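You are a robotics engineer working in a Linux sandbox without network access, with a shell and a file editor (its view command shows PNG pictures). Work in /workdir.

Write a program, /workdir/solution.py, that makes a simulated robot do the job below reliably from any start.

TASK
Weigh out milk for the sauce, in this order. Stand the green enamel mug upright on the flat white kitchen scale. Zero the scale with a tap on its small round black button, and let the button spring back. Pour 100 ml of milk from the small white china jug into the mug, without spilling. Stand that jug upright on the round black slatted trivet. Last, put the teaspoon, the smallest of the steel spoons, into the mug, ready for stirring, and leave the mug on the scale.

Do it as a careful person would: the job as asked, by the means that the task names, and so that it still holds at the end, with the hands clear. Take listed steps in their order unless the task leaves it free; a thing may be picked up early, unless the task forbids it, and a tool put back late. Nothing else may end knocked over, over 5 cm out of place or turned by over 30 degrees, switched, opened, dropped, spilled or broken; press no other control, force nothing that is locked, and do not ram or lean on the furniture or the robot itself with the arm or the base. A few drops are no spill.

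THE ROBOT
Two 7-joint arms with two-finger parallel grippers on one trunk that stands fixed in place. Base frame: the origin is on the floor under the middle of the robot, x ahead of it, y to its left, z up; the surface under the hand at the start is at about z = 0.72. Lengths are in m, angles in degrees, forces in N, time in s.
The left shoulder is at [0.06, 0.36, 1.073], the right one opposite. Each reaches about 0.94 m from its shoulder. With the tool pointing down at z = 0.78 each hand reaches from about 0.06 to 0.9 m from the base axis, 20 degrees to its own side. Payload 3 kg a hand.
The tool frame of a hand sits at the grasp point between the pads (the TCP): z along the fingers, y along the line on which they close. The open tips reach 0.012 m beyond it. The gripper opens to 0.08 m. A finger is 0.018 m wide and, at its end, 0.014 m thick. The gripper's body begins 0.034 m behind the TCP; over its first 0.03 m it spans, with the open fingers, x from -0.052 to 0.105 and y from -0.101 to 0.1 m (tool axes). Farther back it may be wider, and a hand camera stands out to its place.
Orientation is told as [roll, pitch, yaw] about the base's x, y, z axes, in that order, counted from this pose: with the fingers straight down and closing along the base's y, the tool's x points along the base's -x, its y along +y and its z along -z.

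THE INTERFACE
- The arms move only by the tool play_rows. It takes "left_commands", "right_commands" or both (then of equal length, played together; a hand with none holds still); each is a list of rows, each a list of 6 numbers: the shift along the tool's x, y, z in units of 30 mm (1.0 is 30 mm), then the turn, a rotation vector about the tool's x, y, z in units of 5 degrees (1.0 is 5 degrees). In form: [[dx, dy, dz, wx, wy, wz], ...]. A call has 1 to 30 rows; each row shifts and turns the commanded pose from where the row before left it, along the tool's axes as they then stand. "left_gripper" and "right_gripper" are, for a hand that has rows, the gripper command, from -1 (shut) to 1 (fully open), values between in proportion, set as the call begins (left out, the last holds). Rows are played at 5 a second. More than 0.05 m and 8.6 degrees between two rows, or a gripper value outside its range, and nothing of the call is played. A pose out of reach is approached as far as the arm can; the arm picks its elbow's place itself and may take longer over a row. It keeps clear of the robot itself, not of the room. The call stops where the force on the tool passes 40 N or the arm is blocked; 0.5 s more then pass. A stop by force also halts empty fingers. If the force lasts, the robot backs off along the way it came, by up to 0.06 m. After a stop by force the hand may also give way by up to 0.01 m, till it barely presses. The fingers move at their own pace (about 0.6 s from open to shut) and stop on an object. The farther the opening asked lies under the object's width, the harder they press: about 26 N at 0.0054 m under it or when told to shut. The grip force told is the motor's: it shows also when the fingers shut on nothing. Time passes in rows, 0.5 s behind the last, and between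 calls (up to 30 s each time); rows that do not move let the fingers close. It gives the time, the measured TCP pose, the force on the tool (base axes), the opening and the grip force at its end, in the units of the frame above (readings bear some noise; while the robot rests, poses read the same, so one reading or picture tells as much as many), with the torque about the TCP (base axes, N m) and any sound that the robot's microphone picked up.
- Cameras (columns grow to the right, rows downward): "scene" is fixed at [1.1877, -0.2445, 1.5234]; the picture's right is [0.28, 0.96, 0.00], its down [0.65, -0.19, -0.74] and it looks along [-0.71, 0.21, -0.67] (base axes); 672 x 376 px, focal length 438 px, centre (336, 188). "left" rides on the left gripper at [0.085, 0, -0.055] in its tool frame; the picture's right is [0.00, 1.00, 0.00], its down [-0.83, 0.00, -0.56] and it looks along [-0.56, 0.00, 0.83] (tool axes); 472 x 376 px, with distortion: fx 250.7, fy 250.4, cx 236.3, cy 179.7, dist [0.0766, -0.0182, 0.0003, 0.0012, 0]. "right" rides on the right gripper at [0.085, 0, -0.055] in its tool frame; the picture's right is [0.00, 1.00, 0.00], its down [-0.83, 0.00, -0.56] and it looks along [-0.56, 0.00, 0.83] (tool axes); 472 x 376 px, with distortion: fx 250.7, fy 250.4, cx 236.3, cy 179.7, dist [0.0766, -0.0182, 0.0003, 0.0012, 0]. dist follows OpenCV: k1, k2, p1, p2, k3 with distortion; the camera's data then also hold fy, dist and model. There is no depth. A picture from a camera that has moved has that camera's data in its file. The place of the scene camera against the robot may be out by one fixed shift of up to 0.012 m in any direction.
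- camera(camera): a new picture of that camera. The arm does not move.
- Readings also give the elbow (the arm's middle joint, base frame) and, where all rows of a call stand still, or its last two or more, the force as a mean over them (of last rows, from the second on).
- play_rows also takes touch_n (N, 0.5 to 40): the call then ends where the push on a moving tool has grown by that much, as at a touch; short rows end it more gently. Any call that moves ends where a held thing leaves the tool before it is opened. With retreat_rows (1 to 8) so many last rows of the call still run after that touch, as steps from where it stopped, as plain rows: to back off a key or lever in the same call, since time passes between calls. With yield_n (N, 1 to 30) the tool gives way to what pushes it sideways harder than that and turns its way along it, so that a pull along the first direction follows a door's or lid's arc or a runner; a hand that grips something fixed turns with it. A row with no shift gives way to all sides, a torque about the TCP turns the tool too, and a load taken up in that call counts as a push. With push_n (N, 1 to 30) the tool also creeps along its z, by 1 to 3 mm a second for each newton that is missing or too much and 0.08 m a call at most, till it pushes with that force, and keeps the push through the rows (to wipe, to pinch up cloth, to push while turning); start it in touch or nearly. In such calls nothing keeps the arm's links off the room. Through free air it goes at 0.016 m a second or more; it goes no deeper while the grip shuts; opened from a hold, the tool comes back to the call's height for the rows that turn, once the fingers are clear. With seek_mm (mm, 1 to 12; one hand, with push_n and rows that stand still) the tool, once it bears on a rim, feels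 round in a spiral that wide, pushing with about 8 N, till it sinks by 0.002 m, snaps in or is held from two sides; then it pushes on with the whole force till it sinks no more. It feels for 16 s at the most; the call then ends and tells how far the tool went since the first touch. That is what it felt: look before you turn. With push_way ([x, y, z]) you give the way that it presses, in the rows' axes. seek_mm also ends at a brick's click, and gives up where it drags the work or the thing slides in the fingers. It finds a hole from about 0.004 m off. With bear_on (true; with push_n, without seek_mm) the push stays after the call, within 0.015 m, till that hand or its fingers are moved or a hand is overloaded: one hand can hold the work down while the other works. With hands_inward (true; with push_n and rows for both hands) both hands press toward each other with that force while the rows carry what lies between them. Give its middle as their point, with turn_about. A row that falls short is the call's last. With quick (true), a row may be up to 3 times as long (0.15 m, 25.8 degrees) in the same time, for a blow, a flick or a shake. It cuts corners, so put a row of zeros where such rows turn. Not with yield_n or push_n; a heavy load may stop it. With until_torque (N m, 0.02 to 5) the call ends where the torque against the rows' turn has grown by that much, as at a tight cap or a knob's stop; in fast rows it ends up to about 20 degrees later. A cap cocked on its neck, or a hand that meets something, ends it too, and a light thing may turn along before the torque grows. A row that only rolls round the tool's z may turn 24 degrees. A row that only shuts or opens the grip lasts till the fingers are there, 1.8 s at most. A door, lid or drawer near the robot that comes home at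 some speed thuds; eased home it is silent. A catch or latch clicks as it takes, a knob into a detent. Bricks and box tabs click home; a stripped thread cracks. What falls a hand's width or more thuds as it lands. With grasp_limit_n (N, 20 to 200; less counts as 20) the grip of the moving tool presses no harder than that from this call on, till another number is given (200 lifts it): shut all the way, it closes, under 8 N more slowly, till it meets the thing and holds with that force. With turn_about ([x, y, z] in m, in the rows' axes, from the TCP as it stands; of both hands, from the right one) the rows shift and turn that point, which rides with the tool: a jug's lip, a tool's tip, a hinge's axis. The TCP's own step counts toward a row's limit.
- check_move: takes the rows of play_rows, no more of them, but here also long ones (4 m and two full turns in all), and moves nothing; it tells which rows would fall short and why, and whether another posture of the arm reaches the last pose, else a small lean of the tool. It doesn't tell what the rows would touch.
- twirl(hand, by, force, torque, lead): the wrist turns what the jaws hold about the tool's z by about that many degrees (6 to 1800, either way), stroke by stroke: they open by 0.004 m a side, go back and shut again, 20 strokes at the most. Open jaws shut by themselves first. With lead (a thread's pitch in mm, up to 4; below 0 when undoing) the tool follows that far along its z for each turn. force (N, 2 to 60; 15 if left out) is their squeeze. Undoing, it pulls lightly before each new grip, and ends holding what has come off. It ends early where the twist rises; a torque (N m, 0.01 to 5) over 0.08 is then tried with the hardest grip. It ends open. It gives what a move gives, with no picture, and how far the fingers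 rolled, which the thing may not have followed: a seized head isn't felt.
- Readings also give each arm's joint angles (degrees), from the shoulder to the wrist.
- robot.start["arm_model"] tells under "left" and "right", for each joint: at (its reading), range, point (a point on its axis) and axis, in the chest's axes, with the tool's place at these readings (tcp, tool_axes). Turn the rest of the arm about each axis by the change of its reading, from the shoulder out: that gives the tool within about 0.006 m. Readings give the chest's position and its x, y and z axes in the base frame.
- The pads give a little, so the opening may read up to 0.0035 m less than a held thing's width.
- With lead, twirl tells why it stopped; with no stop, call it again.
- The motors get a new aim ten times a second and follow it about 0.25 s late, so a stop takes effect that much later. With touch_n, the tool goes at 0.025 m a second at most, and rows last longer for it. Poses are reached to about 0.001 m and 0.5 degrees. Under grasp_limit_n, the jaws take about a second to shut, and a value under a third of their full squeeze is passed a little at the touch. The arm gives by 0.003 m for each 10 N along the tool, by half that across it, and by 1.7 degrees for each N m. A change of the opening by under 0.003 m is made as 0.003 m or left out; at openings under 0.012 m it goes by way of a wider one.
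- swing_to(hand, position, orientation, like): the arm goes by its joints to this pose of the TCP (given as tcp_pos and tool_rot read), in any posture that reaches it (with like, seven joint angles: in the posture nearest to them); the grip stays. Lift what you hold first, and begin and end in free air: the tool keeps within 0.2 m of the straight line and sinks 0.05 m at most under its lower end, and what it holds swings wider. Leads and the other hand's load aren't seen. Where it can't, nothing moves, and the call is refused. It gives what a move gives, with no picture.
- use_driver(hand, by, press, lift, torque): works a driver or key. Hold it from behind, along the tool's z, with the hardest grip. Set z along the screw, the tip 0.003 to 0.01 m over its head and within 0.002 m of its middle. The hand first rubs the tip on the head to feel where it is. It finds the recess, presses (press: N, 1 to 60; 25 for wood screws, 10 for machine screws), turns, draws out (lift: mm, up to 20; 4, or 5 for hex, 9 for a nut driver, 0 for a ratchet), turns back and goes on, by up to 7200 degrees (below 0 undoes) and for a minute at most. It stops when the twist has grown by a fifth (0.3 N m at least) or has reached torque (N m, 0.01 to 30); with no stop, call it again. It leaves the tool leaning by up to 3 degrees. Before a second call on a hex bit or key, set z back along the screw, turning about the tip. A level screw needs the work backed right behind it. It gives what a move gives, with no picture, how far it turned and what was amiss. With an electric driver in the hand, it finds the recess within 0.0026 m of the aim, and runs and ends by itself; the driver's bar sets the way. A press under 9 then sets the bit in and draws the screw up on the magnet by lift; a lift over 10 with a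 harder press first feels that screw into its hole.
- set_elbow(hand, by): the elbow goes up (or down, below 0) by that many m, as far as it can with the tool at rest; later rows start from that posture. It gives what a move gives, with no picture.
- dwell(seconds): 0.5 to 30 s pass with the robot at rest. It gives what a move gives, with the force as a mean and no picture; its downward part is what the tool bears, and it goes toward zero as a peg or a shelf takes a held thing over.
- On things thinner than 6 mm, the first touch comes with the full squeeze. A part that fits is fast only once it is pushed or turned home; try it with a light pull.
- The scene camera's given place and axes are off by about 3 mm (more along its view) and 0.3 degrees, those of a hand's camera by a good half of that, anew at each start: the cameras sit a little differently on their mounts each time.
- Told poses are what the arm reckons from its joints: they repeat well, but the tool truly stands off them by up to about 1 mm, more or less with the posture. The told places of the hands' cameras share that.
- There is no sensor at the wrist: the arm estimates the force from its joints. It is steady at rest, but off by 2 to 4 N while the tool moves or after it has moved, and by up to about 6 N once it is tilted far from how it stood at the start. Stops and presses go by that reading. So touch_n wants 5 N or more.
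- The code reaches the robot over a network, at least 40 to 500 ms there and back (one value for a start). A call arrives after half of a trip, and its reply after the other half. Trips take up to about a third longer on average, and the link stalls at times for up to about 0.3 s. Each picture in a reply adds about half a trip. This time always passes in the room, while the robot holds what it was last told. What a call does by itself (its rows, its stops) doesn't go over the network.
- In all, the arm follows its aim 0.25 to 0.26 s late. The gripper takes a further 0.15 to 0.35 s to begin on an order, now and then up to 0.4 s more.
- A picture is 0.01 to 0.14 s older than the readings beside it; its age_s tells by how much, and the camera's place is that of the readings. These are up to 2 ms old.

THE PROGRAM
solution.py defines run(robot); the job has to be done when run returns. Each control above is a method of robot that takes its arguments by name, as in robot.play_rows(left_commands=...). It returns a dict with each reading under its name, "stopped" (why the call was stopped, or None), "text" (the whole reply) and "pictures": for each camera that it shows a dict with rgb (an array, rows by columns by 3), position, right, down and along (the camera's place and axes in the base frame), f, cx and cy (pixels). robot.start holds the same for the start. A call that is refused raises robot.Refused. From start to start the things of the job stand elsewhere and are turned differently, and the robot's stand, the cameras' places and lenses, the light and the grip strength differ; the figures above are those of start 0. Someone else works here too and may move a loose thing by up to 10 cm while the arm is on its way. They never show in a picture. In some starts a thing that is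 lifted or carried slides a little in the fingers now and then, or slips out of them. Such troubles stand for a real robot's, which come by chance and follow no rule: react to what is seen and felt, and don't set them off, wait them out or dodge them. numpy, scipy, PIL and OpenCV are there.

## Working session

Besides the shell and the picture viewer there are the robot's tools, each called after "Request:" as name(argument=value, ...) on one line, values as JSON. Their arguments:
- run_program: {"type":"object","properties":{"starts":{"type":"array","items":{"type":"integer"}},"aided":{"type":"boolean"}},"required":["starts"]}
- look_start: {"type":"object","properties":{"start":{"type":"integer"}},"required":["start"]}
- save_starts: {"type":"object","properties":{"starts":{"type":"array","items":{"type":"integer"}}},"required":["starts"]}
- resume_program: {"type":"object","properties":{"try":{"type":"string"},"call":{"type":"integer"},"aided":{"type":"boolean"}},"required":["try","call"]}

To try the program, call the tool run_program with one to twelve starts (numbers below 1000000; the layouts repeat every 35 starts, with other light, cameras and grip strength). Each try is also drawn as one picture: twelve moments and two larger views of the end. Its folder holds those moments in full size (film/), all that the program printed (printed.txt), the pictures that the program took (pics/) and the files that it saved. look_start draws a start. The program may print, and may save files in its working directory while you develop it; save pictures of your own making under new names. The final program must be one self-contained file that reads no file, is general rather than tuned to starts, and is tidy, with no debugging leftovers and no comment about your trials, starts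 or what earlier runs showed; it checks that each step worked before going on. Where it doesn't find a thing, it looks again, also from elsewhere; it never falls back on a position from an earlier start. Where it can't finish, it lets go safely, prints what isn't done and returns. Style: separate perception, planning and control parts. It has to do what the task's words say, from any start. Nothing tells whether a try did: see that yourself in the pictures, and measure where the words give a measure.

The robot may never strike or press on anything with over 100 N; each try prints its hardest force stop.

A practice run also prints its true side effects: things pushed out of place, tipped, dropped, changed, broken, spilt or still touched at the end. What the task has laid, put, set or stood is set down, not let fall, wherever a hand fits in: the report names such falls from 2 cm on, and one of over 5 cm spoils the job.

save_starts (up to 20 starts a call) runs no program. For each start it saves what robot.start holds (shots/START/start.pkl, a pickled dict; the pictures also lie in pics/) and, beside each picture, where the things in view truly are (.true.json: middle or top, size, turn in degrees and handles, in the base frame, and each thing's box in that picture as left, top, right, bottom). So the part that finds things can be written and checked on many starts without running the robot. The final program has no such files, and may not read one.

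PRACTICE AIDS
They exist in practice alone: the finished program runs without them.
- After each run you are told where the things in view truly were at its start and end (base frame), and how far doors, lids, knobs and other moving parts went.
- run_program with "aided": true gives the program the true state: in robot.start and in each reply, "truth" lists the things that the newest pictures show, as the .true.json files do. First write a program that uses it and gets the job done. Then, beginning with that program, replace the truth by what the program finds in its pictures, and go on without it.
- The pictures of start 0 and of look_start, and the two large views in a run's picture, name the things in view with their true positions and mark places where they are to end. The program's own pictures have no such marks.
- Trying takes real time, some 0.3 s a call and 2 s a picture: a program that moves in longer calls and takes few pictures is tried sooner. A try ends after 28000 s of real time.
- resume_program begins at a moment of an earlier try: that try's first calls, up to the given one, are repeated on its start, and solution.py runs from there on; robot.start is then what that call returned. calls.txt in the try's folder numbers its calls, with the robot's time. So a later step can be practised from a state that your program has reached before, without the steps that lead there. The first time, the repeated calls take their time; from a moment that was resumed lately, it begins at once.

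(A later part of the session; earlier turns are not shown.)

```bash
cd /workdir; cat src/a_head.py src/b1_see.py
```

```text
"""Weigh out milk: mug onto the scale, tare, pour 100 ml, jug onto the trivet, teaspoon into the mug.

A pose is [x, y, z, roll, pitch, yaw] in the base frame, in metres and degrees. A thing's frame
sits in the middle of its foot with z up; x points to the mug's handle, the jug's spout, the
spoon's bowl and away from the scale's display. The hand's frame sits at the TCP with z toward
the wrist and the camera on its -x side.
"""
from collections import namedtuple
from contextlib import suppress
from functools import cache, partial
from itertools import product

import cv2
import numpy as np
from scipy import ndimage
from scipy.interpolate import CubicSpline, interp1d
from scipy.spatial import cKDTree
from scipy.spatial.transform import Rotation

# ======================================================================================
# Dimensions and geometry
# ======================================================================================

SIDES = ("left", "right")
TABLE = 0.72
MILK_GRAMS = 103  # 100 ml at 1.03 g/ml

MUG_WALL, MUG_RIM, MUG_HEIGHT, MUG_FLOOR = 0.040, 0.043, 0.080, 0.003
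MUG_HANDLE = [(0.040, 0.066), (0.052, 0.070), (0.064, 0.067), (0.072, 0.057), (0.073, 0.047),
              (0.067, 0.035), (0.054, 0.026), (0.040, 0.023)]
JUG_PROFILE = [(0.028, 0.0), (0.0335, 0.016), (0.0375, 0.035), (0.0355, 0.052), (0.031, 0.070),
               (0.0295, 0.080), (0.030, 0.090), (0.031, 0.100)]
JUG_HANDLE = [(-0.030, 0.083), (-0.044, 0.087), (-0.058, 0.083), (-0.068, 0.074), (-0.071, 0.063),
              (-0.066, 0.048), (-0.053, 0.034), (-0.037, 0.029)]
JUG_LIP = np.array([0.040, 0.0, 0.100])
# Along the spoon: x, half width, height.
SPOON_PROFILE = np.array([
    (-0.070, 0.0030, 0.001), (-0.066, 0.0045, 0.001), (-0.045, 0.0040, 0.003), (-0.010, 0.0028, 0.009),
    (0.015, 0.0022, 0.013), (0.023, 0.0030, 0.012), (0.028, 0.0085, 0.012), (0.036, 0.0128, 0.012),
    (0.046, 0.0143, 0.012), (0.056, 0.0128, 0.012), (0.064, 0.0090, 0.012), (0.070, 0.0020, 0.012)])
SCALE_HALF, SCALE_CORNER, SCALE_HEIGHT = (0.110, 0.085), 0.018, 0.018
SCALE_PAN = np.array([0.018, 0.0, SCALE_HEIGHT])
SCALE_BUTTON = np.array([-0.086, -0.055, SCALE_HEIGHT + 0.003])
SCALE_DISPLAY = np.array([-0.086, 0.0, SCALE_HEIGHT])
DISPLAY_HALF = (0.012, 0.030)
TRIVET_RADIUS, TRIVET_HEIGHT = 0.090, 0.018

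TOOL_AXES = np.diag([-1.0, 1.0, -1.0])  # the robot's tool axes in the hand's frame
CAMERA_PLACE = np.array([-0.085, 0.0, 0.055])
CAMERA_SLANT = 34.2
FINGER_REACH = 0.012
FULL_OPENING = 0.08
UP = np.array([0.0, 0.0, 1.0])


class Setback(Exception):
    """Something is not as expected; the step is to be taken up again."""


class Unfinished(Exception):
    """A step cannot be completed."""


def make_pose(position, roll=0.0, pitch=0.0, yaw=0.0):
    return np.array([*position, roll, pitch, yaw], float)


def axes(pose):
    """Rotation matrices of one pose or of an array of poses."""
    angles = np.radians(np.asarray(pose)[..., 3:])
    (cr, cp, cy), (sr, sp, sy) = np.moveaxis(np.cos(angles), -1, 0), np.moveaxis(np.sin(angles), -1, 0)
    cells = [cy * cp, cy * sp * sr - sy * cr, cy * sp * cr + sy * sr,
             sy * cp, sy * sp * sr + cy * cr, sy * sp * cr - cy * sr,
             -sp, cp * sr, cp * cr]
    return np.stack(cells, -1).reshape(angles.shape[:-1] + (3, 3))


def pose_from(position, matrix):
    angles = [np.arctan2(matrix[..., 2, 1], matrix[..., 2, 2]), -np.arcsin(np.clip(matrix[..., 2, 0], -1, 1)),
              np.arctan2(matrix[..., 1, 0], matrix[..., 0, 0])]
    return np.concatenate([position, np.degrees(np.stack(angles, -1))], -1)


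def to_world(pose, points):
    return np.asarray(points) @ axes(pose).T + pose[:3]


def compose(outer, inner):
    """A pose given in the frame of another, or of each of an array of others, in the base frame."""
    turn = axes(outer)
    return pose_from(outer[..., :3] + turn @ inner[:3], turn @ axes(inner))


def invert(pose):
    back = axes(pose).T
    return pose_from(-back @ pose[:3], back)


def raised(pose, by):
    return pose + [0, 0, by, 0, 0, 0]


def at_height(pose, z):
    return raised(pose, z - pose[2])


def at_yaw(pose, yaw):
    return np.r_[pose[:5], yaw]


def wrap(angle):
    return (angle + 180.0) % 360.0 - 180.0


def heading(angle):
    angle = np.radians(angle)
    return np.stack([np.cos(angle), np.sin(angle), np.zeros_like(angle)], -1)


def bearing(vector):
    return np.degrees(np.arctan2(vector[1], vector[0]))


def flat_distance(a, b):
    return np.hypot(a[0] - b[0], a[1] - b[1])


def angle_between(a, b):
    """Angle between the orientations of two poses, or of one and each of an array."""
    return np.degrees(np.arccos(np.clip(((axes(a) * axes(b)).sum((-2, -1)) - 1) / 2, -1, 1)))


def near(a, b, distance, angle):
    return np.linalg.norm(a[:3] - b[:3]) <= distance and angle_between(a, b) <= angle


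def tilt_of(pose):
    return np.degrees(np.arccos(np.clip(axes(pose)[2, 2], -1, 1)))


def unwrapped(poses):
    """The poses as an array in which each angle follows the one before it the short way."""
    path = np.array(poses, float)
    path[1:, 3:] = path[0, 3:] + np.cumsum(wrap(np.diff(path[:, 3:], axis=0)), axis=0)
    return path


def ring(radius, z, count=36):
    return radius * heading(np.arange(count) * 360.0 / count) + z * UP


def box_points(xs, ys, zs, spacing=0.008):
    """Points that cover the sides and the underside of a box."""
    ticks = [np.linspace(a, b, int(np.ceil(abs(b - a) / spacing)) + 1) for a, b in (xs, ys, zs)]
    points = np.array(list(product(*ticks)))
    return points[np.isin(points[:, 0], xs) | np.isin(points[:, 1], ys) | (points[:, 2] == zs[0])]


@cache
def finger_points(opening):
    inner = opening / 2
    one = np.vstack([box_points((-0.009, 0.009), (inner, inner + 0.014), (-FINGER_REACH, 0.012)),
                     box_points((-0.011, 0.011), (inner + 0.002, inner + 0.026), (0.016, 0.035))])
    return np.vstack([one, one * [1, -1, 1]])


def jug_ring(radius, z, count=36):
    """A level section of the jug's outside, drawn out to the spout near the top."""
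    angles = wrap(np.arange(count) * 360.0 / count)
    spout = (JUG_LIP[0] - JUG_PROFILE[-1][0]) * np.clip((z - 0.078) / 0.022, 0, 1)
    return (radius + spout * np.exp(-(np.abs(angles) / 24.0) ** 1.6))[:, None] * heading(angles) + z * UP


def handle_points(curve, half_width):
    return np.array([(x, y, z) for x, z in curve for y in (-half_width, half_width)])


HAND_BODY = np.vstack([box_points((-0.031, 0.031), (-0.103, 0.103), (0.035, 0.105), 0.012),
                       box_points((0.031, 0.052), (-0.021, 0.021), (0.043, 0.081)),
                       box_points((-0.106, -0.068), (-0.016, 0.016), (0.036, 0.082), 0.012),
                       box_points((-0.068, -0.031), (-0.006, 0.006), (0.062, 0.095), 0.012),
                       ring(0.05, 0.14, 12), ring(0.055, 0.2, 12)])
# The solid parts of each thing that is carried, as points in its own frame.
SOLIDS = {
    "mug": np.vstack([ring(MUG_WALL, 0), ring(MUG_RIM, MUG_HEIGHT), handle_points(MUG_HANDLE, 0.008)]),
    "jug": np.vstack([jug_ring(np.interp(z, *np.array(JUG_PROFILE).T[::-1]), z, 24)
                      for z in np.linspace(0, 0.1, 15)] + [handle_points(JUG_HANDLE, 0.008)]),
    "spoon": np.vstack([SPOON_PROFILE * [1, side, 1] for side in (-1, 1)] + [[0.046, 0, 0]]),
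}

# Discs (x, y, radius, height) that cover each thing, seen from above.
FOOTPRINTS = {
    "mug": [(0, 0, MUG_RIM, MUG_HEIGHT), (0.050, 0, 0.012, 0.074), (0.066, 0, 0.012, 0.07)],
    "jug": [(0, 0, 0.039, 0.1), (-0.046, 0, 0.012, 0.092), (-0.064, 0, 0.012, 0.087)],
    "spoon": [(x, 0, 0.008, 0.012) for x in np.arange(-0.065, 0.03, 0.01)] + [(0.048, 0, 0.02, 0.014)],
    "scale": [(x, y, 0.043, SCALE_HEIGHT) for x in np.linspace(-0.074, 0.074, 5) for y in (-0.048, 0, 0.048)],
    "trivet": [(0, 0, TRIVET_RADIUS, TRIVET_HEIGHT)],
}
# Discs (radius, height over the thing's foot) that cover a carried thing and the hand, seen from below.
UNDERSIDES = {
    "mug": [(0.045, 0), (0.08, 0.02), (0.12, 0.045), (0.15, 0.085)],
    "jug": [(0.042, 0), (0.078, 0.024), (0.115, 0.115)],
    "spoon": [(0.08, 0), (0.155, 0.025)],
}


# ======================================================================================
# Perception
# ======================================================================================

class View:
    """A picture from a hand's camera, with the geometry to look up points of the room in it."""

    def __init__(self, picture, hand, opening, camera_offset=(0, 0, 0)):
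        self.origin = picture["position"] + axes(hand) @ camera_offset
        self.axes = np.array([picture[name] for name in ("right", "down", "along")], float)
        self.focal = np.array([picture["f"], picture.get("fy", picture["f"])], float)
        self.centre = np.array([picture["cx"], picture["cy"]], float) - 0.5
        self.lens = [float(k) for k in picture.get("dist", np.zeros(5))]
        self.rgb = np.asarray(picture["rgb"], np.float32)
        red, green, blue = np.moveaxis(np.log(cv2.GaussianBlur(self.rgb, (0, 0), 0.6) + 6), 2, 0)
        shown = np.ones(red.shape, np.float32)
        for side, piece in product((1, -1), FINGER_PIECES):
            corners = self.project(to_world(hand, (piece + [0, opening / 2, 0]) * [1, side, 1]))
            cv2.fillConvexPoly(shown, cv2.convexHull(corners.round().astype(np.int32)), 0)
        # Coolness, greenness and lightness; their differences do not depend on the light's colour.
        self.tones = np.dstack([blue - red, green - (red + blue) / 2, (red + green + blue) / 3,
                                cv2.erode(shown, np.ones((5, 5)))])
        self.wood = self._find_wood()

    def _find_wood(self):
        """Mask of the bare table top, which is the warmest of the tones that cover much of it."""
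        tones = self.sample(self.tones, Relief.places[60:150:2, 40:260:2] + TABLE * UP).reshape(-1, 4)
        tones = tones if tones[:, 3].sum() > 600 else self.tones[::4, ::4].reshape(-1, 4)
        tones = tones[tones[:, 3] > 0.999]
        typical = np.median(tones[np.abs(tones[:, 0] - np.percentile(tones[:, 0], 30)) < 0.07], axis=0)
        cool, green, light, _ = np.moveaxis(cv2.GaussianBlur(self.tones, (0, 0), 0.7) - typical, 2, 0)
        return ((cool > -0.24) & (cool < 0.14) & (np.abs(green) < 0.07) & (light > -0.9)).astype(np.float32)

    def project(self, points):
        local = ((points - self.origin) @ self.axes.T).astype(np.float32)
        x, y = np.moveaxis(np.clip(local[..., :2] / np.maximum(local[..., 2:], 1e-3), -1.3, 1.3), -1, 0)
        k1, k2, p1, p2, k3 = self.lens
        rr = x * x + y * y
        gain = 1 + rr * (k1 + rr * (k2 + rr * k3)) + 2 * (p1 * y + p2 * x)
        return (np.stack([x * gain + p2 * rr, y * gain + p1 * rr], -1) * self.focal + self.centre).astype(np.float32)

    def sample(self, image, points):
        """The image's values at a two-dimensional array of points; zero outside the picture."""
        return cv2.remap(image, self.project(points), None, cv2.INTER_LINEAR)

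    def silhouette(self, things, balls=()):
        """Mask of the pixels that the things and the balls (centre, radius) cover, with a margin."""
        shapes = [to_world(pose, outline.pieces) for kind, pose in things.items() for outline in OUTLINES[kind]]
        shapes += [[centre + radius * BALL] for centre, radius in balls if (centre - self.origin) @ self.axes[2] > radius]
        mask = np.zeros(self.wood.shape, np.uint8)
        for shape in shapes:
            for piece in self.project(np.array(shape)):
                cv2.fillConvexPoly(mask, cv2.convexHull(piece.round().astype(np.int32)), 1)
        return cv2.dilate(mask, np.ones((9, 9))) > 0

    def hide(self, things, balls=()):
        """Leave what the things and the balls cover out of all further look-ups."""
        self.tones[self.silhouette(things, balls), 3] = 0

    def verdicts(self, things):
        """For each pixel: -1 for bare table, 1 for clutter, 0 for the fingers and the known things."""
        other = ndimage.binary_opening(self.wood < 0.5, np.ones((2, 2)))
        other |= ndimage.binary_fill_holes(ndimage.binary_closing(other, iterations=2))
        return (np.where(other, ~self.silhouette(things), -1) * (self.tones[..., 3] > 0.5)).astype(np.float32)

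    def pixel_size(self, point):
        return np.linalg.norm(point[:3] - self.origin) / self.focal[0]

    def outline(self, pieces, spacing):
        """Points on the outline of a union of convex pieces, and the outward directions there."""
        local = (pieces - self.origin) @ self.axes.T
        depth = np.maximum(local[..., 2], 0.01)
        flat = np.clip(local[..., :2] / depth[..., None], -3, 3)
        low, high = np.clip([flat.min((0, 1)), flat.max((0, 1))], -1.1, 1.1)
        zoom = 400 / max((high - low).max(), 0.01)
        canvas = np.zeros((408, 408), np.uint8)
        for piece in ((flat - low) * zoom + 4) * 16:
            cv2.fillConvexPoly(canvas, cv2.convexHull(piece.astype(np.int32)), 1, shift=4)
        step = max(2, int(spacing / depth.mean() * zoom))
        found = [np.zeros((0, 4))]
        for chain in cv2.findContours(canvas, cv2.RETR_LIST, cv2.CHAIN_APPROX_NONE)[0]:
            chain = chain[:, 0]
            along = (np.roll(chain, -4, 0) - np.roll(chain, 4, 0))[::step]
            if len(chain) > 30:
                found.append(np.c_[(chain[::step] - 4) / zoom + low, -along[:, 1], along[:, 0]])
        found = np.vstack(found)
        nearest = cKDTree(flat.reshape(-1, 2)).query(found[:, :2])[1]
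        points = np.c_[found[:, :2], np.ones(len(found))] * depth.reshape(-1, 1)[nearest]
        outward = found[:, 2:] / np.maximum(np.linalg.norm(found[:, 2:], axis=1, keepdims=True), 1e-6)
        return points @ self.axes + self.origin, outward @ self.axes[:2]


def rings(count, *sections):
    return np.vstack([ring(radius, z, count) for radius, z in sections])


def joined(sections):
    """Convex pieces that link each section of a shape to the next."""
    return np.array([np.vstack(pair) for pair in zip(sections, sections[1:])])


def smoothed(curve):
    """Points along a smooth line through the points of a curve in the x-z plane."""
    knots = np.arange(len(curve))
    return np.insert(CubicSpline(knots, curve)(np.linspace(0, knots[-1], 2 * len(curve))), 1, 0, axis=1)


def strap(curve, half_width, half_thickness):
    """Pieces of a handle that follows such a curve."""
    blob = np.array([(x, y, z) for x, z in half_thickness * ring(1, 0, 12)[:, :2] for y in (-half_width, half_width, 0)])
    return joined([blob + point for point in smoothed(curve)])


def slab(half, corner, low, high):
    arcs = ring(1, 0, 36) @ axes(make_pose((0, 0, 0), yaw=5)).T
    rim = corner * arcs + np.sign(arcs) * [half[0] - corner, half[1] - corner, 0]
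    rim = np.vstack([np.linspace(a, b, 6, endpoint=False) for a, b in zip(rim, np.roll(rim, -1, 0))])
    return joined([rim + low * UP, rim + high * UP])


def hoop(radius, z, thickness):
    section = thickness * ring(1, 0, 12)[:, [0, 2, 1]] + [radius, 0, z]
    return joined([to_world(make_pose((0, 0, 0), yaw=yaw), section) for yaw in range(0, 361, 10)])


BALL = np.vstack([ring(np.sqrt(1 - z * z), z, 10) for z in (-0.9, -0.5, 0, 0.5, 0.9)])
OPEN_PAD = np.array(list(product((-0.0062, 0.0082), (0.0395, 0.0501), (-0.0118, 0.0047))))
FINGER_PIECES = [np.array(list(product((-0.009, 0.009), (0, 0.015), (-0.011, 0.012)))),
                 np.array([(x, y, z) for x in (-0.012, 0.012)
                           for y, z in ((0, 0.008), (0.017, 0), (0.031, 0.035), (0.033, 0.07), (0.003, 0.07))])]

# How tones rise from outside an outline to inside it: weights of coolness, greenness, lightness.
PALE, DARK, GREEN, ENAMEL, STEEL, SHADED, GLASS = np.array(
    [(4, 0, 1.5), (1, 0, -4), (1, 7, -0.8), (3, -10, 1.5), (6, 0, 0), (0, 0, -6), (5, 10, -4)], float)

# An outline is that of some convex pieces, with the tone step across it, how deep inside that tone
# is probed, and its share of the score. A beacon has pairs of points in and around a thing that
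# serve from any side; tried on a grid of some spacing, it places the thing's anchor within the slack.
Outline = namedtuple("Outline", "pieces tone depth share")
Beacon = namedtuple("Beacon", "inside outside tone spacing slack")
OUTLINES = {
    "mug": [Outline(np.vstack([joined([ring(MUG_WALL - 0.003, 0), ring(MUG_WALL, 0.006), ring(MUG_WALL, 0.04),
                                       ring(MUG_WALL, MUG_HEIGHT - 0.004), ring(MUG_RIM + 0.001, MUG_HEIGHT - 0.001)]),
                               strap(MUG_HANDLE, 0.006, 0.0012)]), GREEN, 0.003, 0.45),
            Outline(hoop(MUG_RIM, MUG_HEIGHT - 0.0007, 0.0014), DARK, 0.0014, 0.25),
            Outline(ring(MUG_RIM - 0.0014, MUG_HEIGHT)[None], ENAMEL, 0.008, 0.3)],
    "jug": [Outline(np.vstack([joined([jug_ring(radius, z) for radius, z in JUG_PROFILE]),
                               strap(JUG_HANDLE, 0.006, 0.0045)]), PALE, 0.004, 0.85),
            Outline(jug_ring(JUG_PROFILE[-1][0] - 0.003, 0.1)[None], SHADED, 0.002, 0.15)],
    "spoon": [Outline(joined([ring(1, 0, 8)[:, [2, 0, 1]] * [0, half, 0.001] + [x, 0, z] for x, half, z in part]),
                      STEEL, 0.002, 0.5) for part in (SPOON_PROFILE[:6], SPOON_PROFILE[5:])],
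    "scale": [Outline(slab(SCALE_HALF, SCALE_CORNER, 0.004, SCALE_HEIGHT), PALE, 0.012, 0.76),
              Outline((SCALE_BUTTON + ring(0.009, -0.0005))[None], DARK, 0.002, 0.12),
              Outline(SCALE_DISPLAY + slab(DISPLAY_HALF, 0.001, 0, 0), GLASS, 0.002, 0.12)],
    "trivet": [Outline(joined([ring(TRIVET_RADIUS, z, 72) for z in (TRIVET_HEIGHT - 0.006, TRIVET_HEIGHT)]),
                       DARK, 0.006, 1.0)],
    "pads": [Outline(np.array([OPEN_PAD, OPEN_PAD * [1, -1, 1]]), SHADED / 2, 0.003, 1.0)],
}
BEACONS = {
    "mug": [Beacon(rings(12, (0.037, 0.008), (0.04, 0.04), (0.04, 0.065), (0.043, 0.079)),
                   rings(12, (0.062, 0.0), (0.062, 0.04), (0.062, 0.085), (0.03, 0.08)),
                   np.array([1.5, 7.0, -1.5]), 0.008, 0.02),
            Beacon(rings(12, (0.043, 0.079), (0.043, 0.079)), rings(12, (0.037, 0.08), (0.049, 0.08)),
                   SHADED / 2, 0.003, 0.004)],
    "jug": [Beacon(rings(10, (0.026, 0.02), (0.026, 0.05), (0.026, 0.09)),
                   rings(10, (0.056, 0.0), (0.056, 0.05), (0.056, 0.11)), PALE, 0.008, 0.018)],
    "spoon": [Beacon(rings(12, (0.005, 0.01), (0.009, 0.01)), ring(0.029, 0.005, 24), STEEL, 0.005, 0.01)],
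    "scale": [Beacon(rings(12, (0.04, 0.018), (0.072, 0.018)), ring(0.135, 0.0, 24), PALE, 0.008, 0.036)],
    "trivet": [Beacon(ring(0.084, 0.016, 24), ring(0.105, 0.0, 24), DARK, 0.008, 0.015)],
}
ANCHORS = {kind: np.array([0.046 * (kind == "spoon"), 0, 0]) for kind in BEACONS}
Sighting = namedtuple("Sighting", "score pose")
UNSEEN = Sighting(0.0, np.zeros(6))


def best_of(sightings):
    return max(sightings, key=lambda sighting: sighting.score)


def contrast(view, inside, outside, weights):
    """For each row of point pairs: summed agreement with the expected tone steps, and pairs seen."""
    inner, outer = view.sample(view.tones, inside), view.sample(view.tones, outside)
    seen = np.minimum(inner[..., 3], outer[..., 3]) > 0.999
    return (np.tanh((inner - outer)[..., :3] @ weights) * seen).sum(-1), seen.sum(-1)


def outline_votes(kind, views, pose, reach, frame, shifts):
    """For each outline: its share, and for each shift its agreement and the part seen, in whole outlines."""
    turns = axes(frame) @ axes(shifts) @ axes(frame).T
    pivots = to_world(frame, shifts[:, :3])[:, None]
    for pieces, weights, depth, share in OUTLINES[kind]:
        votes, most = np.zeros((2, len(shifts))), 1
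        for view in views:
            points, outward = view.outline(to_world(pose, pieces), max(0.002, reach / 2, 2.5 * view.pixel_size(pose)))
            if len(points):
                width = max(reach, 1.2 * view.pixel_size(pose))
                pair = [(points + by * outward - frame[:3]) @ turns.transpose(0, 2, 1) + pivots
                        for by in (-min(width, depth), width)]
                votes += contrast(view, *pair, weights)
                most = max(most, len(points))
        yield share, *votes / most


def outline_scores(kind, views, pose, reach, frame=None, shifts=np.zeros((1, 6))):
    """How well the thing's outlines lie on edges, for each shift of its pose within the frame.

    An outline is marked down if much of it is out of view.
    """
    votes = outline_votes(kind, views, pose, reach, pose if frame is None else frame, shifts)
    return sum(share * agreement / np.maximum(seen, 0.65) for share, agreement, seen in votes)


def glimpse(kind, view, pose):
    """Scores of just the part of a thing that is in view, at its pose and elsewhere, and that part's size."""
    shifts = level_shifts(0.09, 61)
    here = np.hypot(*shifts.T[:2]) < 0.012
    votes = outline_votes(kind, [view], pose, 0.002 if kind == "mug" else 0.004, pose, shifts)
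    agreement, seen = sum(share * np.array(pair) for share, *pair in votes)
    part = seen[here].mean()
    scores = agreement / np.maximum(seen, max(part, 0.1))
    return scores[here].max(), scores[~here].max(), part


def fit(kind, views, pose, frame=None, free=(0, 1, 5), span=(0.012, 12.0), rounds=4):
    """Slide and turn a pose, along the free coordinates of a frame, till its outlines fit best."""
    free = free[:2] if kind == "trivet" else free
    grid = np.array(list(product(np.linspace(-1, 1, 7), repeat=len(free))))
    shifts = np.zeros((len(grid), 6))
    shifts[:, free] = grid * np.repeat(span, 3)[list(free)]
    for stage in range(rounds):
        pivot = pose if frame is None else frame
        scaled = shifts / 2.2 ** stage
        scores = outline_scores(kind, views, pose, max(0.0012, span[0] / 2.5 / 2 ** stage), pivot, scaled)
        weights = np.exp((scores - scores.max()) / 0.01)
        pose = compose(compose(pivot, weights @ scaled / weights.sum()), compose(invert(pivot), pose))
    return Sighting(outline_scores(kind, views, pose, 0.002)[0], pose)


def likely_places(kind, beacon, views, foot, centre, half):
    """The places within a box at which a beacon answers, the likeliest first."""
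    xs, ys = (c + np.arange(-h, h, beacon.spacing) for c, h in zip(centre, half))
    places = np.array(list(product(xs, ys, [foot])))
    agreement, seen = np.zeros((2, len(places)))
    for view, part in product(views, np.array_split(np.arange(len(places)), len(places) // 8000 + 1)):
        outside = places[part, None] + beacon.outside
        more, pairs = contrast(view, places[part, None] + beacon.inside, outside, beacon.tone)
        agreement[part] += more * (view.sample(view.wood, outside).mean(1) ** 2 if kind == "spoon" else 1)
        seen[part] += pairs
    scores = (agreement / (seen + 0.3 * len(beacon.inside))).reshape(len(xs), len(ys))
    peaks = np.flatnonzero((scores == ndimage.maximum_filter(scores, 7)) & (scores > 0.1))
    return places[peaks[np.argsort(-scores.flat[peaks])]]


def level_shifts(half, count):
    return np.pad(list(product(np.linspace(-half, half, count), repeat=2)), ((0, 0), (0, 4)))


def best_turns(kind, views, place, slack, count):
    """The best rough poses of a thing with its anchor near a place, each turned another way."""
    shifts = level_shifts(slack, 5)
    poses = [make_pose(place - ANCHORS[kind][0] * heading(yaw), yaw=yaw)
             for yaw in np.arange(0.0, 360, {"trivet": 360, "spoon": 8}.get(kind, 12))]
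    table = np.array([outline_scores(kind, views, pose, slack / 2, pose, shifts) for pose in poses])
    scores = table.max(1)
    scores[scores < ndimage.maximum_filter1d(scores, 5, mode="wrap")] = -1
    return [compose(poses[i], shifts[table[i].argmax()]) for i in np.argsort(-scores)[:count]]


def with_handle(views, mug, last=None):
    """The mug's pose, turned to where a thin green line shows beside it; as it last was if none does."""
    turns = np.linspace(at_yaw(mug, -180), at_yaw(mug, 180), 120, endpoint=False)
    lines = smoothed(MUG_HANDLE)[1:-1] @ axes(turns).transpose(0, 2, 1) + mug[:3]
    body = to_world(mug, rings(24, (MUG_WALL + 0.003, 0), (MUG_RIM + 0.002, MUG_HEIGHT)))
    scores = np.zeros(len(turns)) if last is None else 0.1 * np.exp(-(angle_between(last, turns) / 25) ** 2)
    for view in views:
        disc = cv2.getStructuringElement(cv2.MORPH_ELLIPSE, [2 * int(0.01 / view.pixel_size(raised(mug, 0.05))) + 1] * 2)
        thin = cv2.morphologyEx(cv2.GaussianBlur(view.tones[..., 1], (0, 0), 0.7), cv2.MORPH_TOPHAT, disc)
        shown = cv2.fillConvexPoly(view.tones[..., 3].copy(), cv2.convexHull(view.project(body).astype(np.int32)), 0)
        green = np.minimum(view.sample(cv2.dilate(thin, np.ones((3, 3))), lines) / 0.15, 1)
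        scores += ((green - 0.4) * (view.sample(shown, lines) > 0.99)).mean(1)
    return turns[ndimage.uniform_filter1d(scores, 3, mode="wrap").argmax()]


def doubt(kind, view, pose):
    """How much speaks for a look-alike.

    Such are a bigger spoon, whose steel goes on past an end of the teaspoon or beside its neck,
    a trivet without bare table around it, and a scale that turns its display away from the robot.
    """
    if kind == "spoon":
        past, *sides = (to_world(pose, [[(end * x, y, 0.005) for x in (0.078, 0.084, 0.09)] for end in (-1, 1)])
                        for y in (0, -0.025, 0.025))
        beside, afar = (to_world(pose, [list(product((0.004, 0.011, 0.018), (-y, y), (0.012,)))])
                        for y in (0.0035 + 2.2 * view.pixel_size(pose), 0.02))
        longer = np.min([contrast(view, past, side, STEEL)[0] for side in sides], 0).max() / 3
        return max(0, longer) + max(0, contrast(view, beside, afar, STEEL)[0][0] / 5)
    if kind == "trivet":
        around = to_world(pose, ring(TRIVET_RADIUS + 0.015, 0.01)[None])
        return (view.sample(view.tones, around)[..., 3] * (1 - view.sample(view.wood, around))).mean()
    return 0.3 * (kind == "scale" and abs(wrap(pose[5])) > 120)


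def vetted(kind, views, sighting):
    doubts = sum(doubt(kind, view, sighting.pose) for view in views) / max(1, len(views))
    return sighting._replace(score=sighting.score * max(0, 1 - 0.5 * doubts))


def refit(kind, view, pose):
    """The fit of a thing at about its place, turned as before unless another way fits clearly better."""
    kept = best_of(vetted(kind, [view], fit(kind, [view], pose, span=span)) for span in ((0.012, 12.0), (0.003, 3.0)))
    turn = best_turns(kind, [view], to_world(kept.pose, ANCHORS[kind]), 0.004, 1)[0]
    turned = vetted(kind, [view], fit(kind, [view], turn, span=(0.004, 9.0)))
    return turned if turned.score > kept.score + 0.04 else kept


def corroborated(kind, views, sighting):
    """Score a sighting by the two views that show it best, allowing each camera a small error of its own."""
    scores = sorted(vetted(kind, [view], fit(kind, [view], sighting.pose, span=(0.003, 2.0), rounds=2)).score
                    for view in views)
    return sighting._replace(score=np.mean(scores[-2:]))


def search(kind, views, foot=TABLE, centre=(0.58, 0.0), half=(0.42, 0.66), count=8):
    """The best fit of a thing that stands within a box, turned any way."""
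    rough, sightings = [], [UNSEEN]
    for beacon in BEACONS[kind]:
        for place in likely_places(kind, beacon, views, foot, centre, half)[:count // len(BEACONS[kind])]:
            showing = [view for view in views if view.sample(view.tones, place + ring(0.03, 0.02, 6)[None])[..., 3].any()]
            pose = best_turns(kind, showing, place, beacon.slack, 1)[0]
            sighting = fit(kind, showing, pose, span=(0.6 * beacon.slack, 9.0), rounds=3)
            rough.append((vetted(kind, showing, sighting), showing))
    for sighting, showing in sorted(rough, key=lambda pair: -pair[0].score)[:3]:
        turns = best_turns(kind, showing, to_world(sighting.pose, ANCHORS[kind]), 0.004, 2)
        sighting = best_of(vetted(kind, showing, fit(kind, showing, pose, span=(0.005, 9.0))) for pose in turns)
        sightings.append(corroborated(kind, views, sighting))
    return best_of(sightings)


def camera_offset(picture, hand, elsewhere):
    """How far, in the hand's frame, a camera sits from its told place, going by the open finger pads.

    A second picture, taken elsewhere, makes up for dark things behind the dark pads.
    """
    view = View(dict(picture, rgb=np.maximum(picture["rgb"], elsewhere["rgb"])), hand, FULL_OPENING)
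    view.tones[..., 3] = 1
    pads = fit("pads", [view], hand, free=(0, 1, 2), rounds=5)
    return -to_world(invert(hand), pads.pose[:3]) * (pads.score > 0.5)


def fit_hold(kind, view, hand, hold, margin):
    """The hand's pose in the frame of the thing it holds, which may have slid or swung between the pads.

    A change counts only if it betters the score by the margin. The jug may also have sagged till
    it hangs by its rim, which lets it swing any way.
    """
    def shifted(sag=0.0, swing=0.0):
        return compose(compose(hand, make_pose(-sag * UP, pitch=swing)), invert(hold))

    along_pads, across_pads = (0, 2, 4), (1, 3, 5)
    best = best_of([Sighting(outline_scores(kind, [view], shifted(), 0.002)[0] + margin, shifted())]
                   + [fit(kind, [view], shifted(swing=swing), hand, along_pads, (0.009, 12.0), 5) for swing in (0, -16, 16)])
    if kind == "jug" and best.score < 0.7:
        sagged = Sighting(0.0, shifted(sag=0.016))
        for free in (across_pads, along_pads) * 2:
            sagged = fit(kind, [view], sagged.pose, hand, free, (0.006, 9.0))
        best = sagged if sagged.score > best.score + 0.1 else best
    return Sighting(best.score, compose(invert(best.pose), hand))
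```

```bash
cd /workdir; cat src/b2_relief.py src/b3_display.py src/b4_scene.py
```

```text
class Relief:
    """Heights of what stands on the table, and where its top is bare."""

    CELL = 0.005
    CORNER = np.array([0.1, -0.8])
    SHAPE = (200, 320)
    CLEARANCE = {"mug": 0.035, "jug": 0.035, "spoon": 0.02}  # under what is carried: more than the fingers reach down it
    ROUTE_LEGS = 10
    places = np.dstack([*(np.indices(SHAPE) * CELL + CORNER[:, None, None]), np.zeros(SHAPE)])

    def __init__(self, heights, clear):
        self.heights, self.clear = heights, clear

    @classmethod
    def cells(cls, points):
        index = np.round((np.asarray(points)[..., :2] - cls.CORNER) / cls.CELL).astype(int)
        return tuple(np.moveaxis(np.clip(index, 0, np.array(cls.SHAPE) - 1), -1, 0))

    def with_things(self, things):
        """A copy that also holds the given things, with sloping margins around everything."""
        heights, clear = self.heights.copy(), self.clear.copy()
        for kind, pose in sorted(things.items(), key=lambda item: item[1][2]):
            local = (self.places - pose[:3] * [1, 1, 0]) @ axes(make_pose((0, 0, 0), yaw=pose[5]))
            for x, y, radius, top in FOOTPRINTS[kind]:
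                inside = np.hypot(local[..., 0] - x, local[..., 1] - y) < radius
                heights[inside], clear[inside] = pose[2] + top, False
        offsets = np.hypot(*(np.indices((9, 9)) - 4)) * self.CELL
        return Relief(ndimage.grey_dilation(heights, structure=-4 * np.maximum(0, offsets - 0.003)), clear)

    def gap(self, points):
        """Least height of the points over what is under them."""
        return (points[:, 2] - self.heights[self.cells(points)]).min()

    @cache
    def floor(self, kind):
        """The height at which a thing, turned any way, can be carried over each cell."""
        tops = np.maximum(self.heights, TABLE + 0.03 * ~ndimage.binary_closing(self.clear, iterations=2))
        spans = [(2 * round(radius / self.CELL) + 1, height) for radius, height in UNDERSIDES[kind]]
        return self.CLEARANCE[kind] + np.max([cv2.dilate(tops, cv2.getStructuringElement(cv2.MORPH_ELLIPSE, (span, span)))
                                        - height for span, height in spans], 0)

    @cache
    def routes(self, kind, start, end):
        """Costs and waypoints of the straight way, and of a bent one if that stays lower and over bare table."""
        shares, way = np.linspace(0, 1, 4 * self.ROUTE_LEGS + 1)[:, None], np.subtract(end, start)
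        routes = []
        for bend in (0, -0.12, 0.12, -0.25, 0.25, -0.4, 0.4):
            line = start + shares * way + bend * np.sin(np.pi * shares) * np.cross(UP, way)
            line[:, 2] = ndimage.maximum_filter1d(self.floor(kind)[self.cells(line)], 9)
            cost = 20 * (line[:, 2].mean() - TABLE) + 1 - self.clear[self.cells(line)].mean() + abs(bend)
            routes.append((cost, line[::4]))
        return [routes[i] for i in {0, np.argmin([cost for cost, _ in routes])}]

    def _room(self):
        """How far the bare table reaches around each cell."""
        return ndimage.distance_transform_edt(ndimage.binary_closing(self.clear)) * self.CELL

    def free_spots(self, radius):
        """Places on a coarse grid with bare table all around."""
        return self.places[::8, ::8][self._room()[::8, ::8] > radius] + TABLE * UP

    def clearing(self, kind, point):
        """A wide stretch of bare table near the point, at the height that takes a thing straight there."""
        costs = flat_distance(np.moveaxis(self.places, 2, 0), point) + 4 * np.maximum(0, 0.13 - self._room())
        place = self.places[np.unravel_index(costs.argmin(), self.SHAPE)]
        return place + self.floor(kind)[self.cells(np.linspace(place, point, 40))].max() * UP


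class Carver:
    """Builds the relief of the clutter: the space through which no view sees bare table."""

    LEVELS = TABLE + np.arange(0.0, 0.091, 0.01)

    def __init__(self, views, things):
        ground = Relief.places + TABLE * UP
        shown = sum(view.sample(view.tones, ground)[..., 3] > 0.999 for view in views)
        bare = sum(view.sample(view.wood * view.tones[..., 3], ground) > 0.5 for view in views)
        broad = ndimage.binary_opening(bare > 0.74 * shown, iterations=5)
        parts = ndimage.label(broad)[0]
        largest = np.argwhere(parts == np.bincount(parts[broad], minlength=1).argmax())
        hull = cv2.convexHull(largest[:, ::-1].astype(np.int32))
        self.top = cv2.fillConvexPoly(np.zeros(Relief.SHAPE, np.uint8), hull, 1) > 0
        self.inland = ndimage.binary_erosion(np.maximum.accumulate(self.top), iterations=8, border_value=1)
        self.free, self.filled = np.zeros((2, len(self.LEVELS), *Relief.SHAPE))
        self.viewpoints = []
        for view in views:
            self.add(view, things)

    def add(self, view, things):
        """Count a view's votes, unless one from the same place has been counted."""
        if any(np.linalg.norm(view.origin - point) < 0.03 for point in self.viewpoints):
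            return
        self.viewpoints.append(view.origin)
        verdicts = view.verdicts(things)
        for free, filled, z in zip(self.free, self.filled, self.LEVELS):
            points = Relief.places + z * UP
            behind = view.origin + (points - view.origin) * (view.origin[2] - TABLE) / max(view.origin[2] - z, 0.01)
            votes = view.sample(verdicts, points)
            free += votes < -0.9
            filled += (votes > 0.1) & self.inland[Relief.cells(behind)]

    def relief(self):
        solid = (self.filled > 1 + 3 * self.free) & self.inland
        heights = np.where(solid, self.LEVELS[:, None, None] + 0.01, TABLE).max(0)
        heights = ndimage.grey_opening(heights, 3)
        return Relief(heights, self.top & (self.filled[0] <= 1.5 * self.free[0]) & (heights <= TABLE))


class Display:
    """Reads the scale by matching its display against drawings of all the numbers it may show."""

    VALUES = np.arange(-20, 400)
    PIXEL, SHAPE, LEEWAY = 0.0005, (44, 112), 11
    UNIT, BASELINE = 0.000217, -26  # of the glyphs' coordinates
    TEXT_WIDTH = 0.0515  # longer texts are shrunk to this
    # Each glyph's width and its strokes, as x, y, x, y, ...
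    GLYPHS = {
        "0": (55.6, [28, 64, 41, 57, 45, 34, 41, 12, 28, 5, 15, 12, 11, 34, 15, 57, 28, 64]),
        "1": (55.6, [12, 51, 30, 63], [30, 63, 30, 6], [11, 5, 48, 5]),
        "2": (55.6, [11, 52, 17, 61, 28, 64, 39, 60, 43, 50, 38, 38, 25, 27, 14, 16, 10, 6], [10, 5, 47, 5]),
        "3": (55.6, [11, 53, 17, 61, 28, 64, 39, 61, 43, 51, 38, 41, 24, 36],
              [24, 35, 39, 31, 45, 20, 39, 8, 28, 5, 16, 8, 10, 17]),
        "4": (55.6, [39, 5, 39, 64], [36, 63, 7, 20], [7, 19, 50, 19]),
        "5": (55.6, [45, 63, 15, 63], [15, 63, 13, 35], [13, 35, 29, 41, 41, 36, 45, 23, 40, 9, 28, 5, 16, 8, 11, 15]),
        "6": (55.6, [43, 57, 30, 64, 17, 58, 11, 40, 11, 25, 16, 10, 29, 5, 41, 10, 45, 22, 41, 35, 29, 40, 12, 31]),
        "7": (55.6, [9, 63, 45, 63], [45, 62, 32, 40, 24, 21, 22, 5]),
        "8": (55.6, [28, 37, 15, 42, 12, 52, 17, 62, 28, 65, 39, 62, 44, 52, 41, 42, 28, 37],
              [28, 36, 14, 31, 10, 20, 15, 8, 28, 4, 41, 8, 46, 20, 42, 31, 28, 36]),
        "9": (55.6, [12, 12, 26, 5, 39, 11, 45, 29, 45, 44, 39, 59, 27, 64, 15, 59, 10, 46, 15, 33, 26, 28, 44, 37]),
        "g": (61.1, [46, 36, 28, 49, 15, 42, 11, 27, 15, 12, 28, 5, 46, 18],
              [48, 48, 48, 24, 47, 1, 43, -11, 31, -16, 19, -14, 14, -8]),
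        "-": (33.3, [10, 26, 24, 26]),
        " ": (27.8,),
    }

    def __init__(self):
        curves = {sign: [CubicSpline(np.linspace(0, 1, len(s) // 2), np.reshape(s, (-1, 2)))(np.linspace(0, 1, 30))
                         for s in strokes] for sign, (_, *strokes) in self.GLYPHS.items()}
        self.patterns = self._normalised(np.array([self._drawing(f"{value} g", curves) for value in self.VALUES]))

    def _drawing(self, text, curves):
        canvas = np.zeros(np.multiply(self.SHAPE, 4), np.uint8)
        width = sum(self.GLYPHS[sign][0] for sign in text)
        zoom = min(self.UNIT, self.TEXT_WIDTH / width) * 4 / self.PIXEL
        pen = np.array([-width / 2, self.BASELINE])
        for sign in text:
            lines = [(pen + curve) * [zoom, -zoom] + np.divide(canvas.shape[::-1], 2) for curve in curves[sign]]
            cv2.polylines(canvas, [line.astype(np.int32) for line in lines], False, 255, round(12 * zoom))
            pen[0] += self.GLYPHS[sign][0]
        small = cv2.resize(canvas, self.SHAPE[::-1], interpolation=cv2.INTER_AREA)
        return cv2.GaussianBlur(small.astype(np.float32), (0, 0), 1.3)

    @staticmethod
    def _normalised(images):
        rows = images.reshape(-1, images.shape[-2] * images.shape[-1])
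        rows = rows - rows.mean(1, keepdims=True)
        return rows / np.maximum(np.linalg.norm(rows, axis=1, keepdims=True), 1e-6)

    def read(self, view, scale):
        """The grams shown, or None if the display is not legible."""
        shape = np.add(self.SHAPE, 2 * self.LEEWAY)
        down, right = (np.indices(shape) - (shape[:, None, None] - 1) / 2) * self.PIXEL
        grey = view.sample(view.rgb, to_world(scale, SCALE_DISPLAY + np.dstack([-down, -right, 0 * down]))).mean(2)
        ink = 1 - grey / np.maximum(ndimage.grey_closing(grey, 13), 1)
        windows = self._normalised(np.lib.stride_tricks.sliding_window_view(ink, self.SHAPE))
        scores = (windows @ self.patterns.T).max(0)
        return int(self.VALUES[scores.argmax()]) if scores.max() > 0.85 else None


class Scene:
    """What is known about the things of the job and the clutter around them."""

    # Least scores at which a fit is believed where the thing is expected, at which it is believed
    # anywhere else, and at which no better one is sought.
    LIKELY = {"mug": 0.36, "jug": 0.45, "spoon": 0.5, "scale": 0.5, "trivet": 0.5}
    CLEAR = {"mug": 0.45, "jug": 0.55, "spoon": 0.56, "scale": 0.6, "trivet": 0.62}
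    SURE = {"mug": 0.5, "jug": 0.7, "spoon": 0.7, "scale": 0.7, "trivet": 0.65}
    GLIMPSED = {"mug": 0.2, "scale": 0.42, "trivet": 0.38}  # the same for a part that shows where it should
    HELD = {"mug": 0.36, "jug": 0.38}  # the same for a new hold in the fingers; the spoon is too thin to tell
    BASES = {"scale": SCALE_HEIGHT, "trivet": TRIVET_HEIGHT}

    def __init__(self):
        self.things = {}
        self.missing = ["scale", "trivet", "mug", "jug", "spoon"]
        self.carver = None

    def find_missing(self, views, bars):
        """Search the whole table for the missing things."""
        for kind in list(self.missing):
            self._adopt(kind, views, self._search(kind, views), bars[kind])
        if not self.missing and self.carver is None:
            self.carver = Carver(views, self.things)

    def track(self, kind, view):
        """Find a thing again at or near its last place; if the view does not show it, it is missing."""
        last = self.things[kind]
        sighting = refit(kind, view, last)
        if sighting.score < self.SURE[kind]:
            nearby = self._search(kind, [view], centre=last[:2], half=(0.16, 0.16), count=4)
            sighting = nearby if nearby.score > sighting.score + 0.04 else sighting
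        bars = self.LIKELY if flat_distance(sighting.pose, last) < 0.02 else self.CLEAR
        if not self._adopt(kind, [view], sighting, bars[kind]):
            return False
        self.carver.add(view, self.things)
        return True

    def in_place(self, kind, view):
        """Whether a thing is still at its place, going by the part in view; None if that is too small."""
        here, elsewhere, part = glimpse(kind, view, self.things[kind])
        return bool(here > max(self.GLIMPSED[kind], elsewhere - 0.12)) if part > 0.15 else None

    def carries(self, base, pose):
        """Whether something at this pose stands on the scale or the trivet."""
        return flat_distance(pose, self.things[base]) < SCALE_HALF[1]

    def relief(self, without=None):
        return self.carver.relief().with_things({kind: pose for kind, pose in self.things.items() if kind != without})

    def _search(self, kind, views, **box):
        """The best fit of a thing on the bare table within a box, or on the scale or the trivet."""
        sightings = [search(kind, views, **box)]
        for base, height in self.BASES.items():
            if kind in SOLIDS and base in self.things:
                on_base = search(kind, views, TABLE + height, self.things[base][:2], (0.09, 0.09), 4)
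                sightings = [sighting for sighting in sightings if not self.carries(base, sighting.pose)]
                sightings.append(on_base if self.carries(base, on_base.pose) else UNSEEN)
        return best_of(sightings)

    def _adopt(self, kind, views, sighting, bar):
        self.missing = [other for other in self.missing if other != kind]
        if sighting.score >= bar:
            self.things[kind] = with_handle(views, sighting.pose, self.things.get(kind)) if kind == "mug" else sighting.pose
        else:
            self.missing.append(kind)
        return sighting.score >= bar
```

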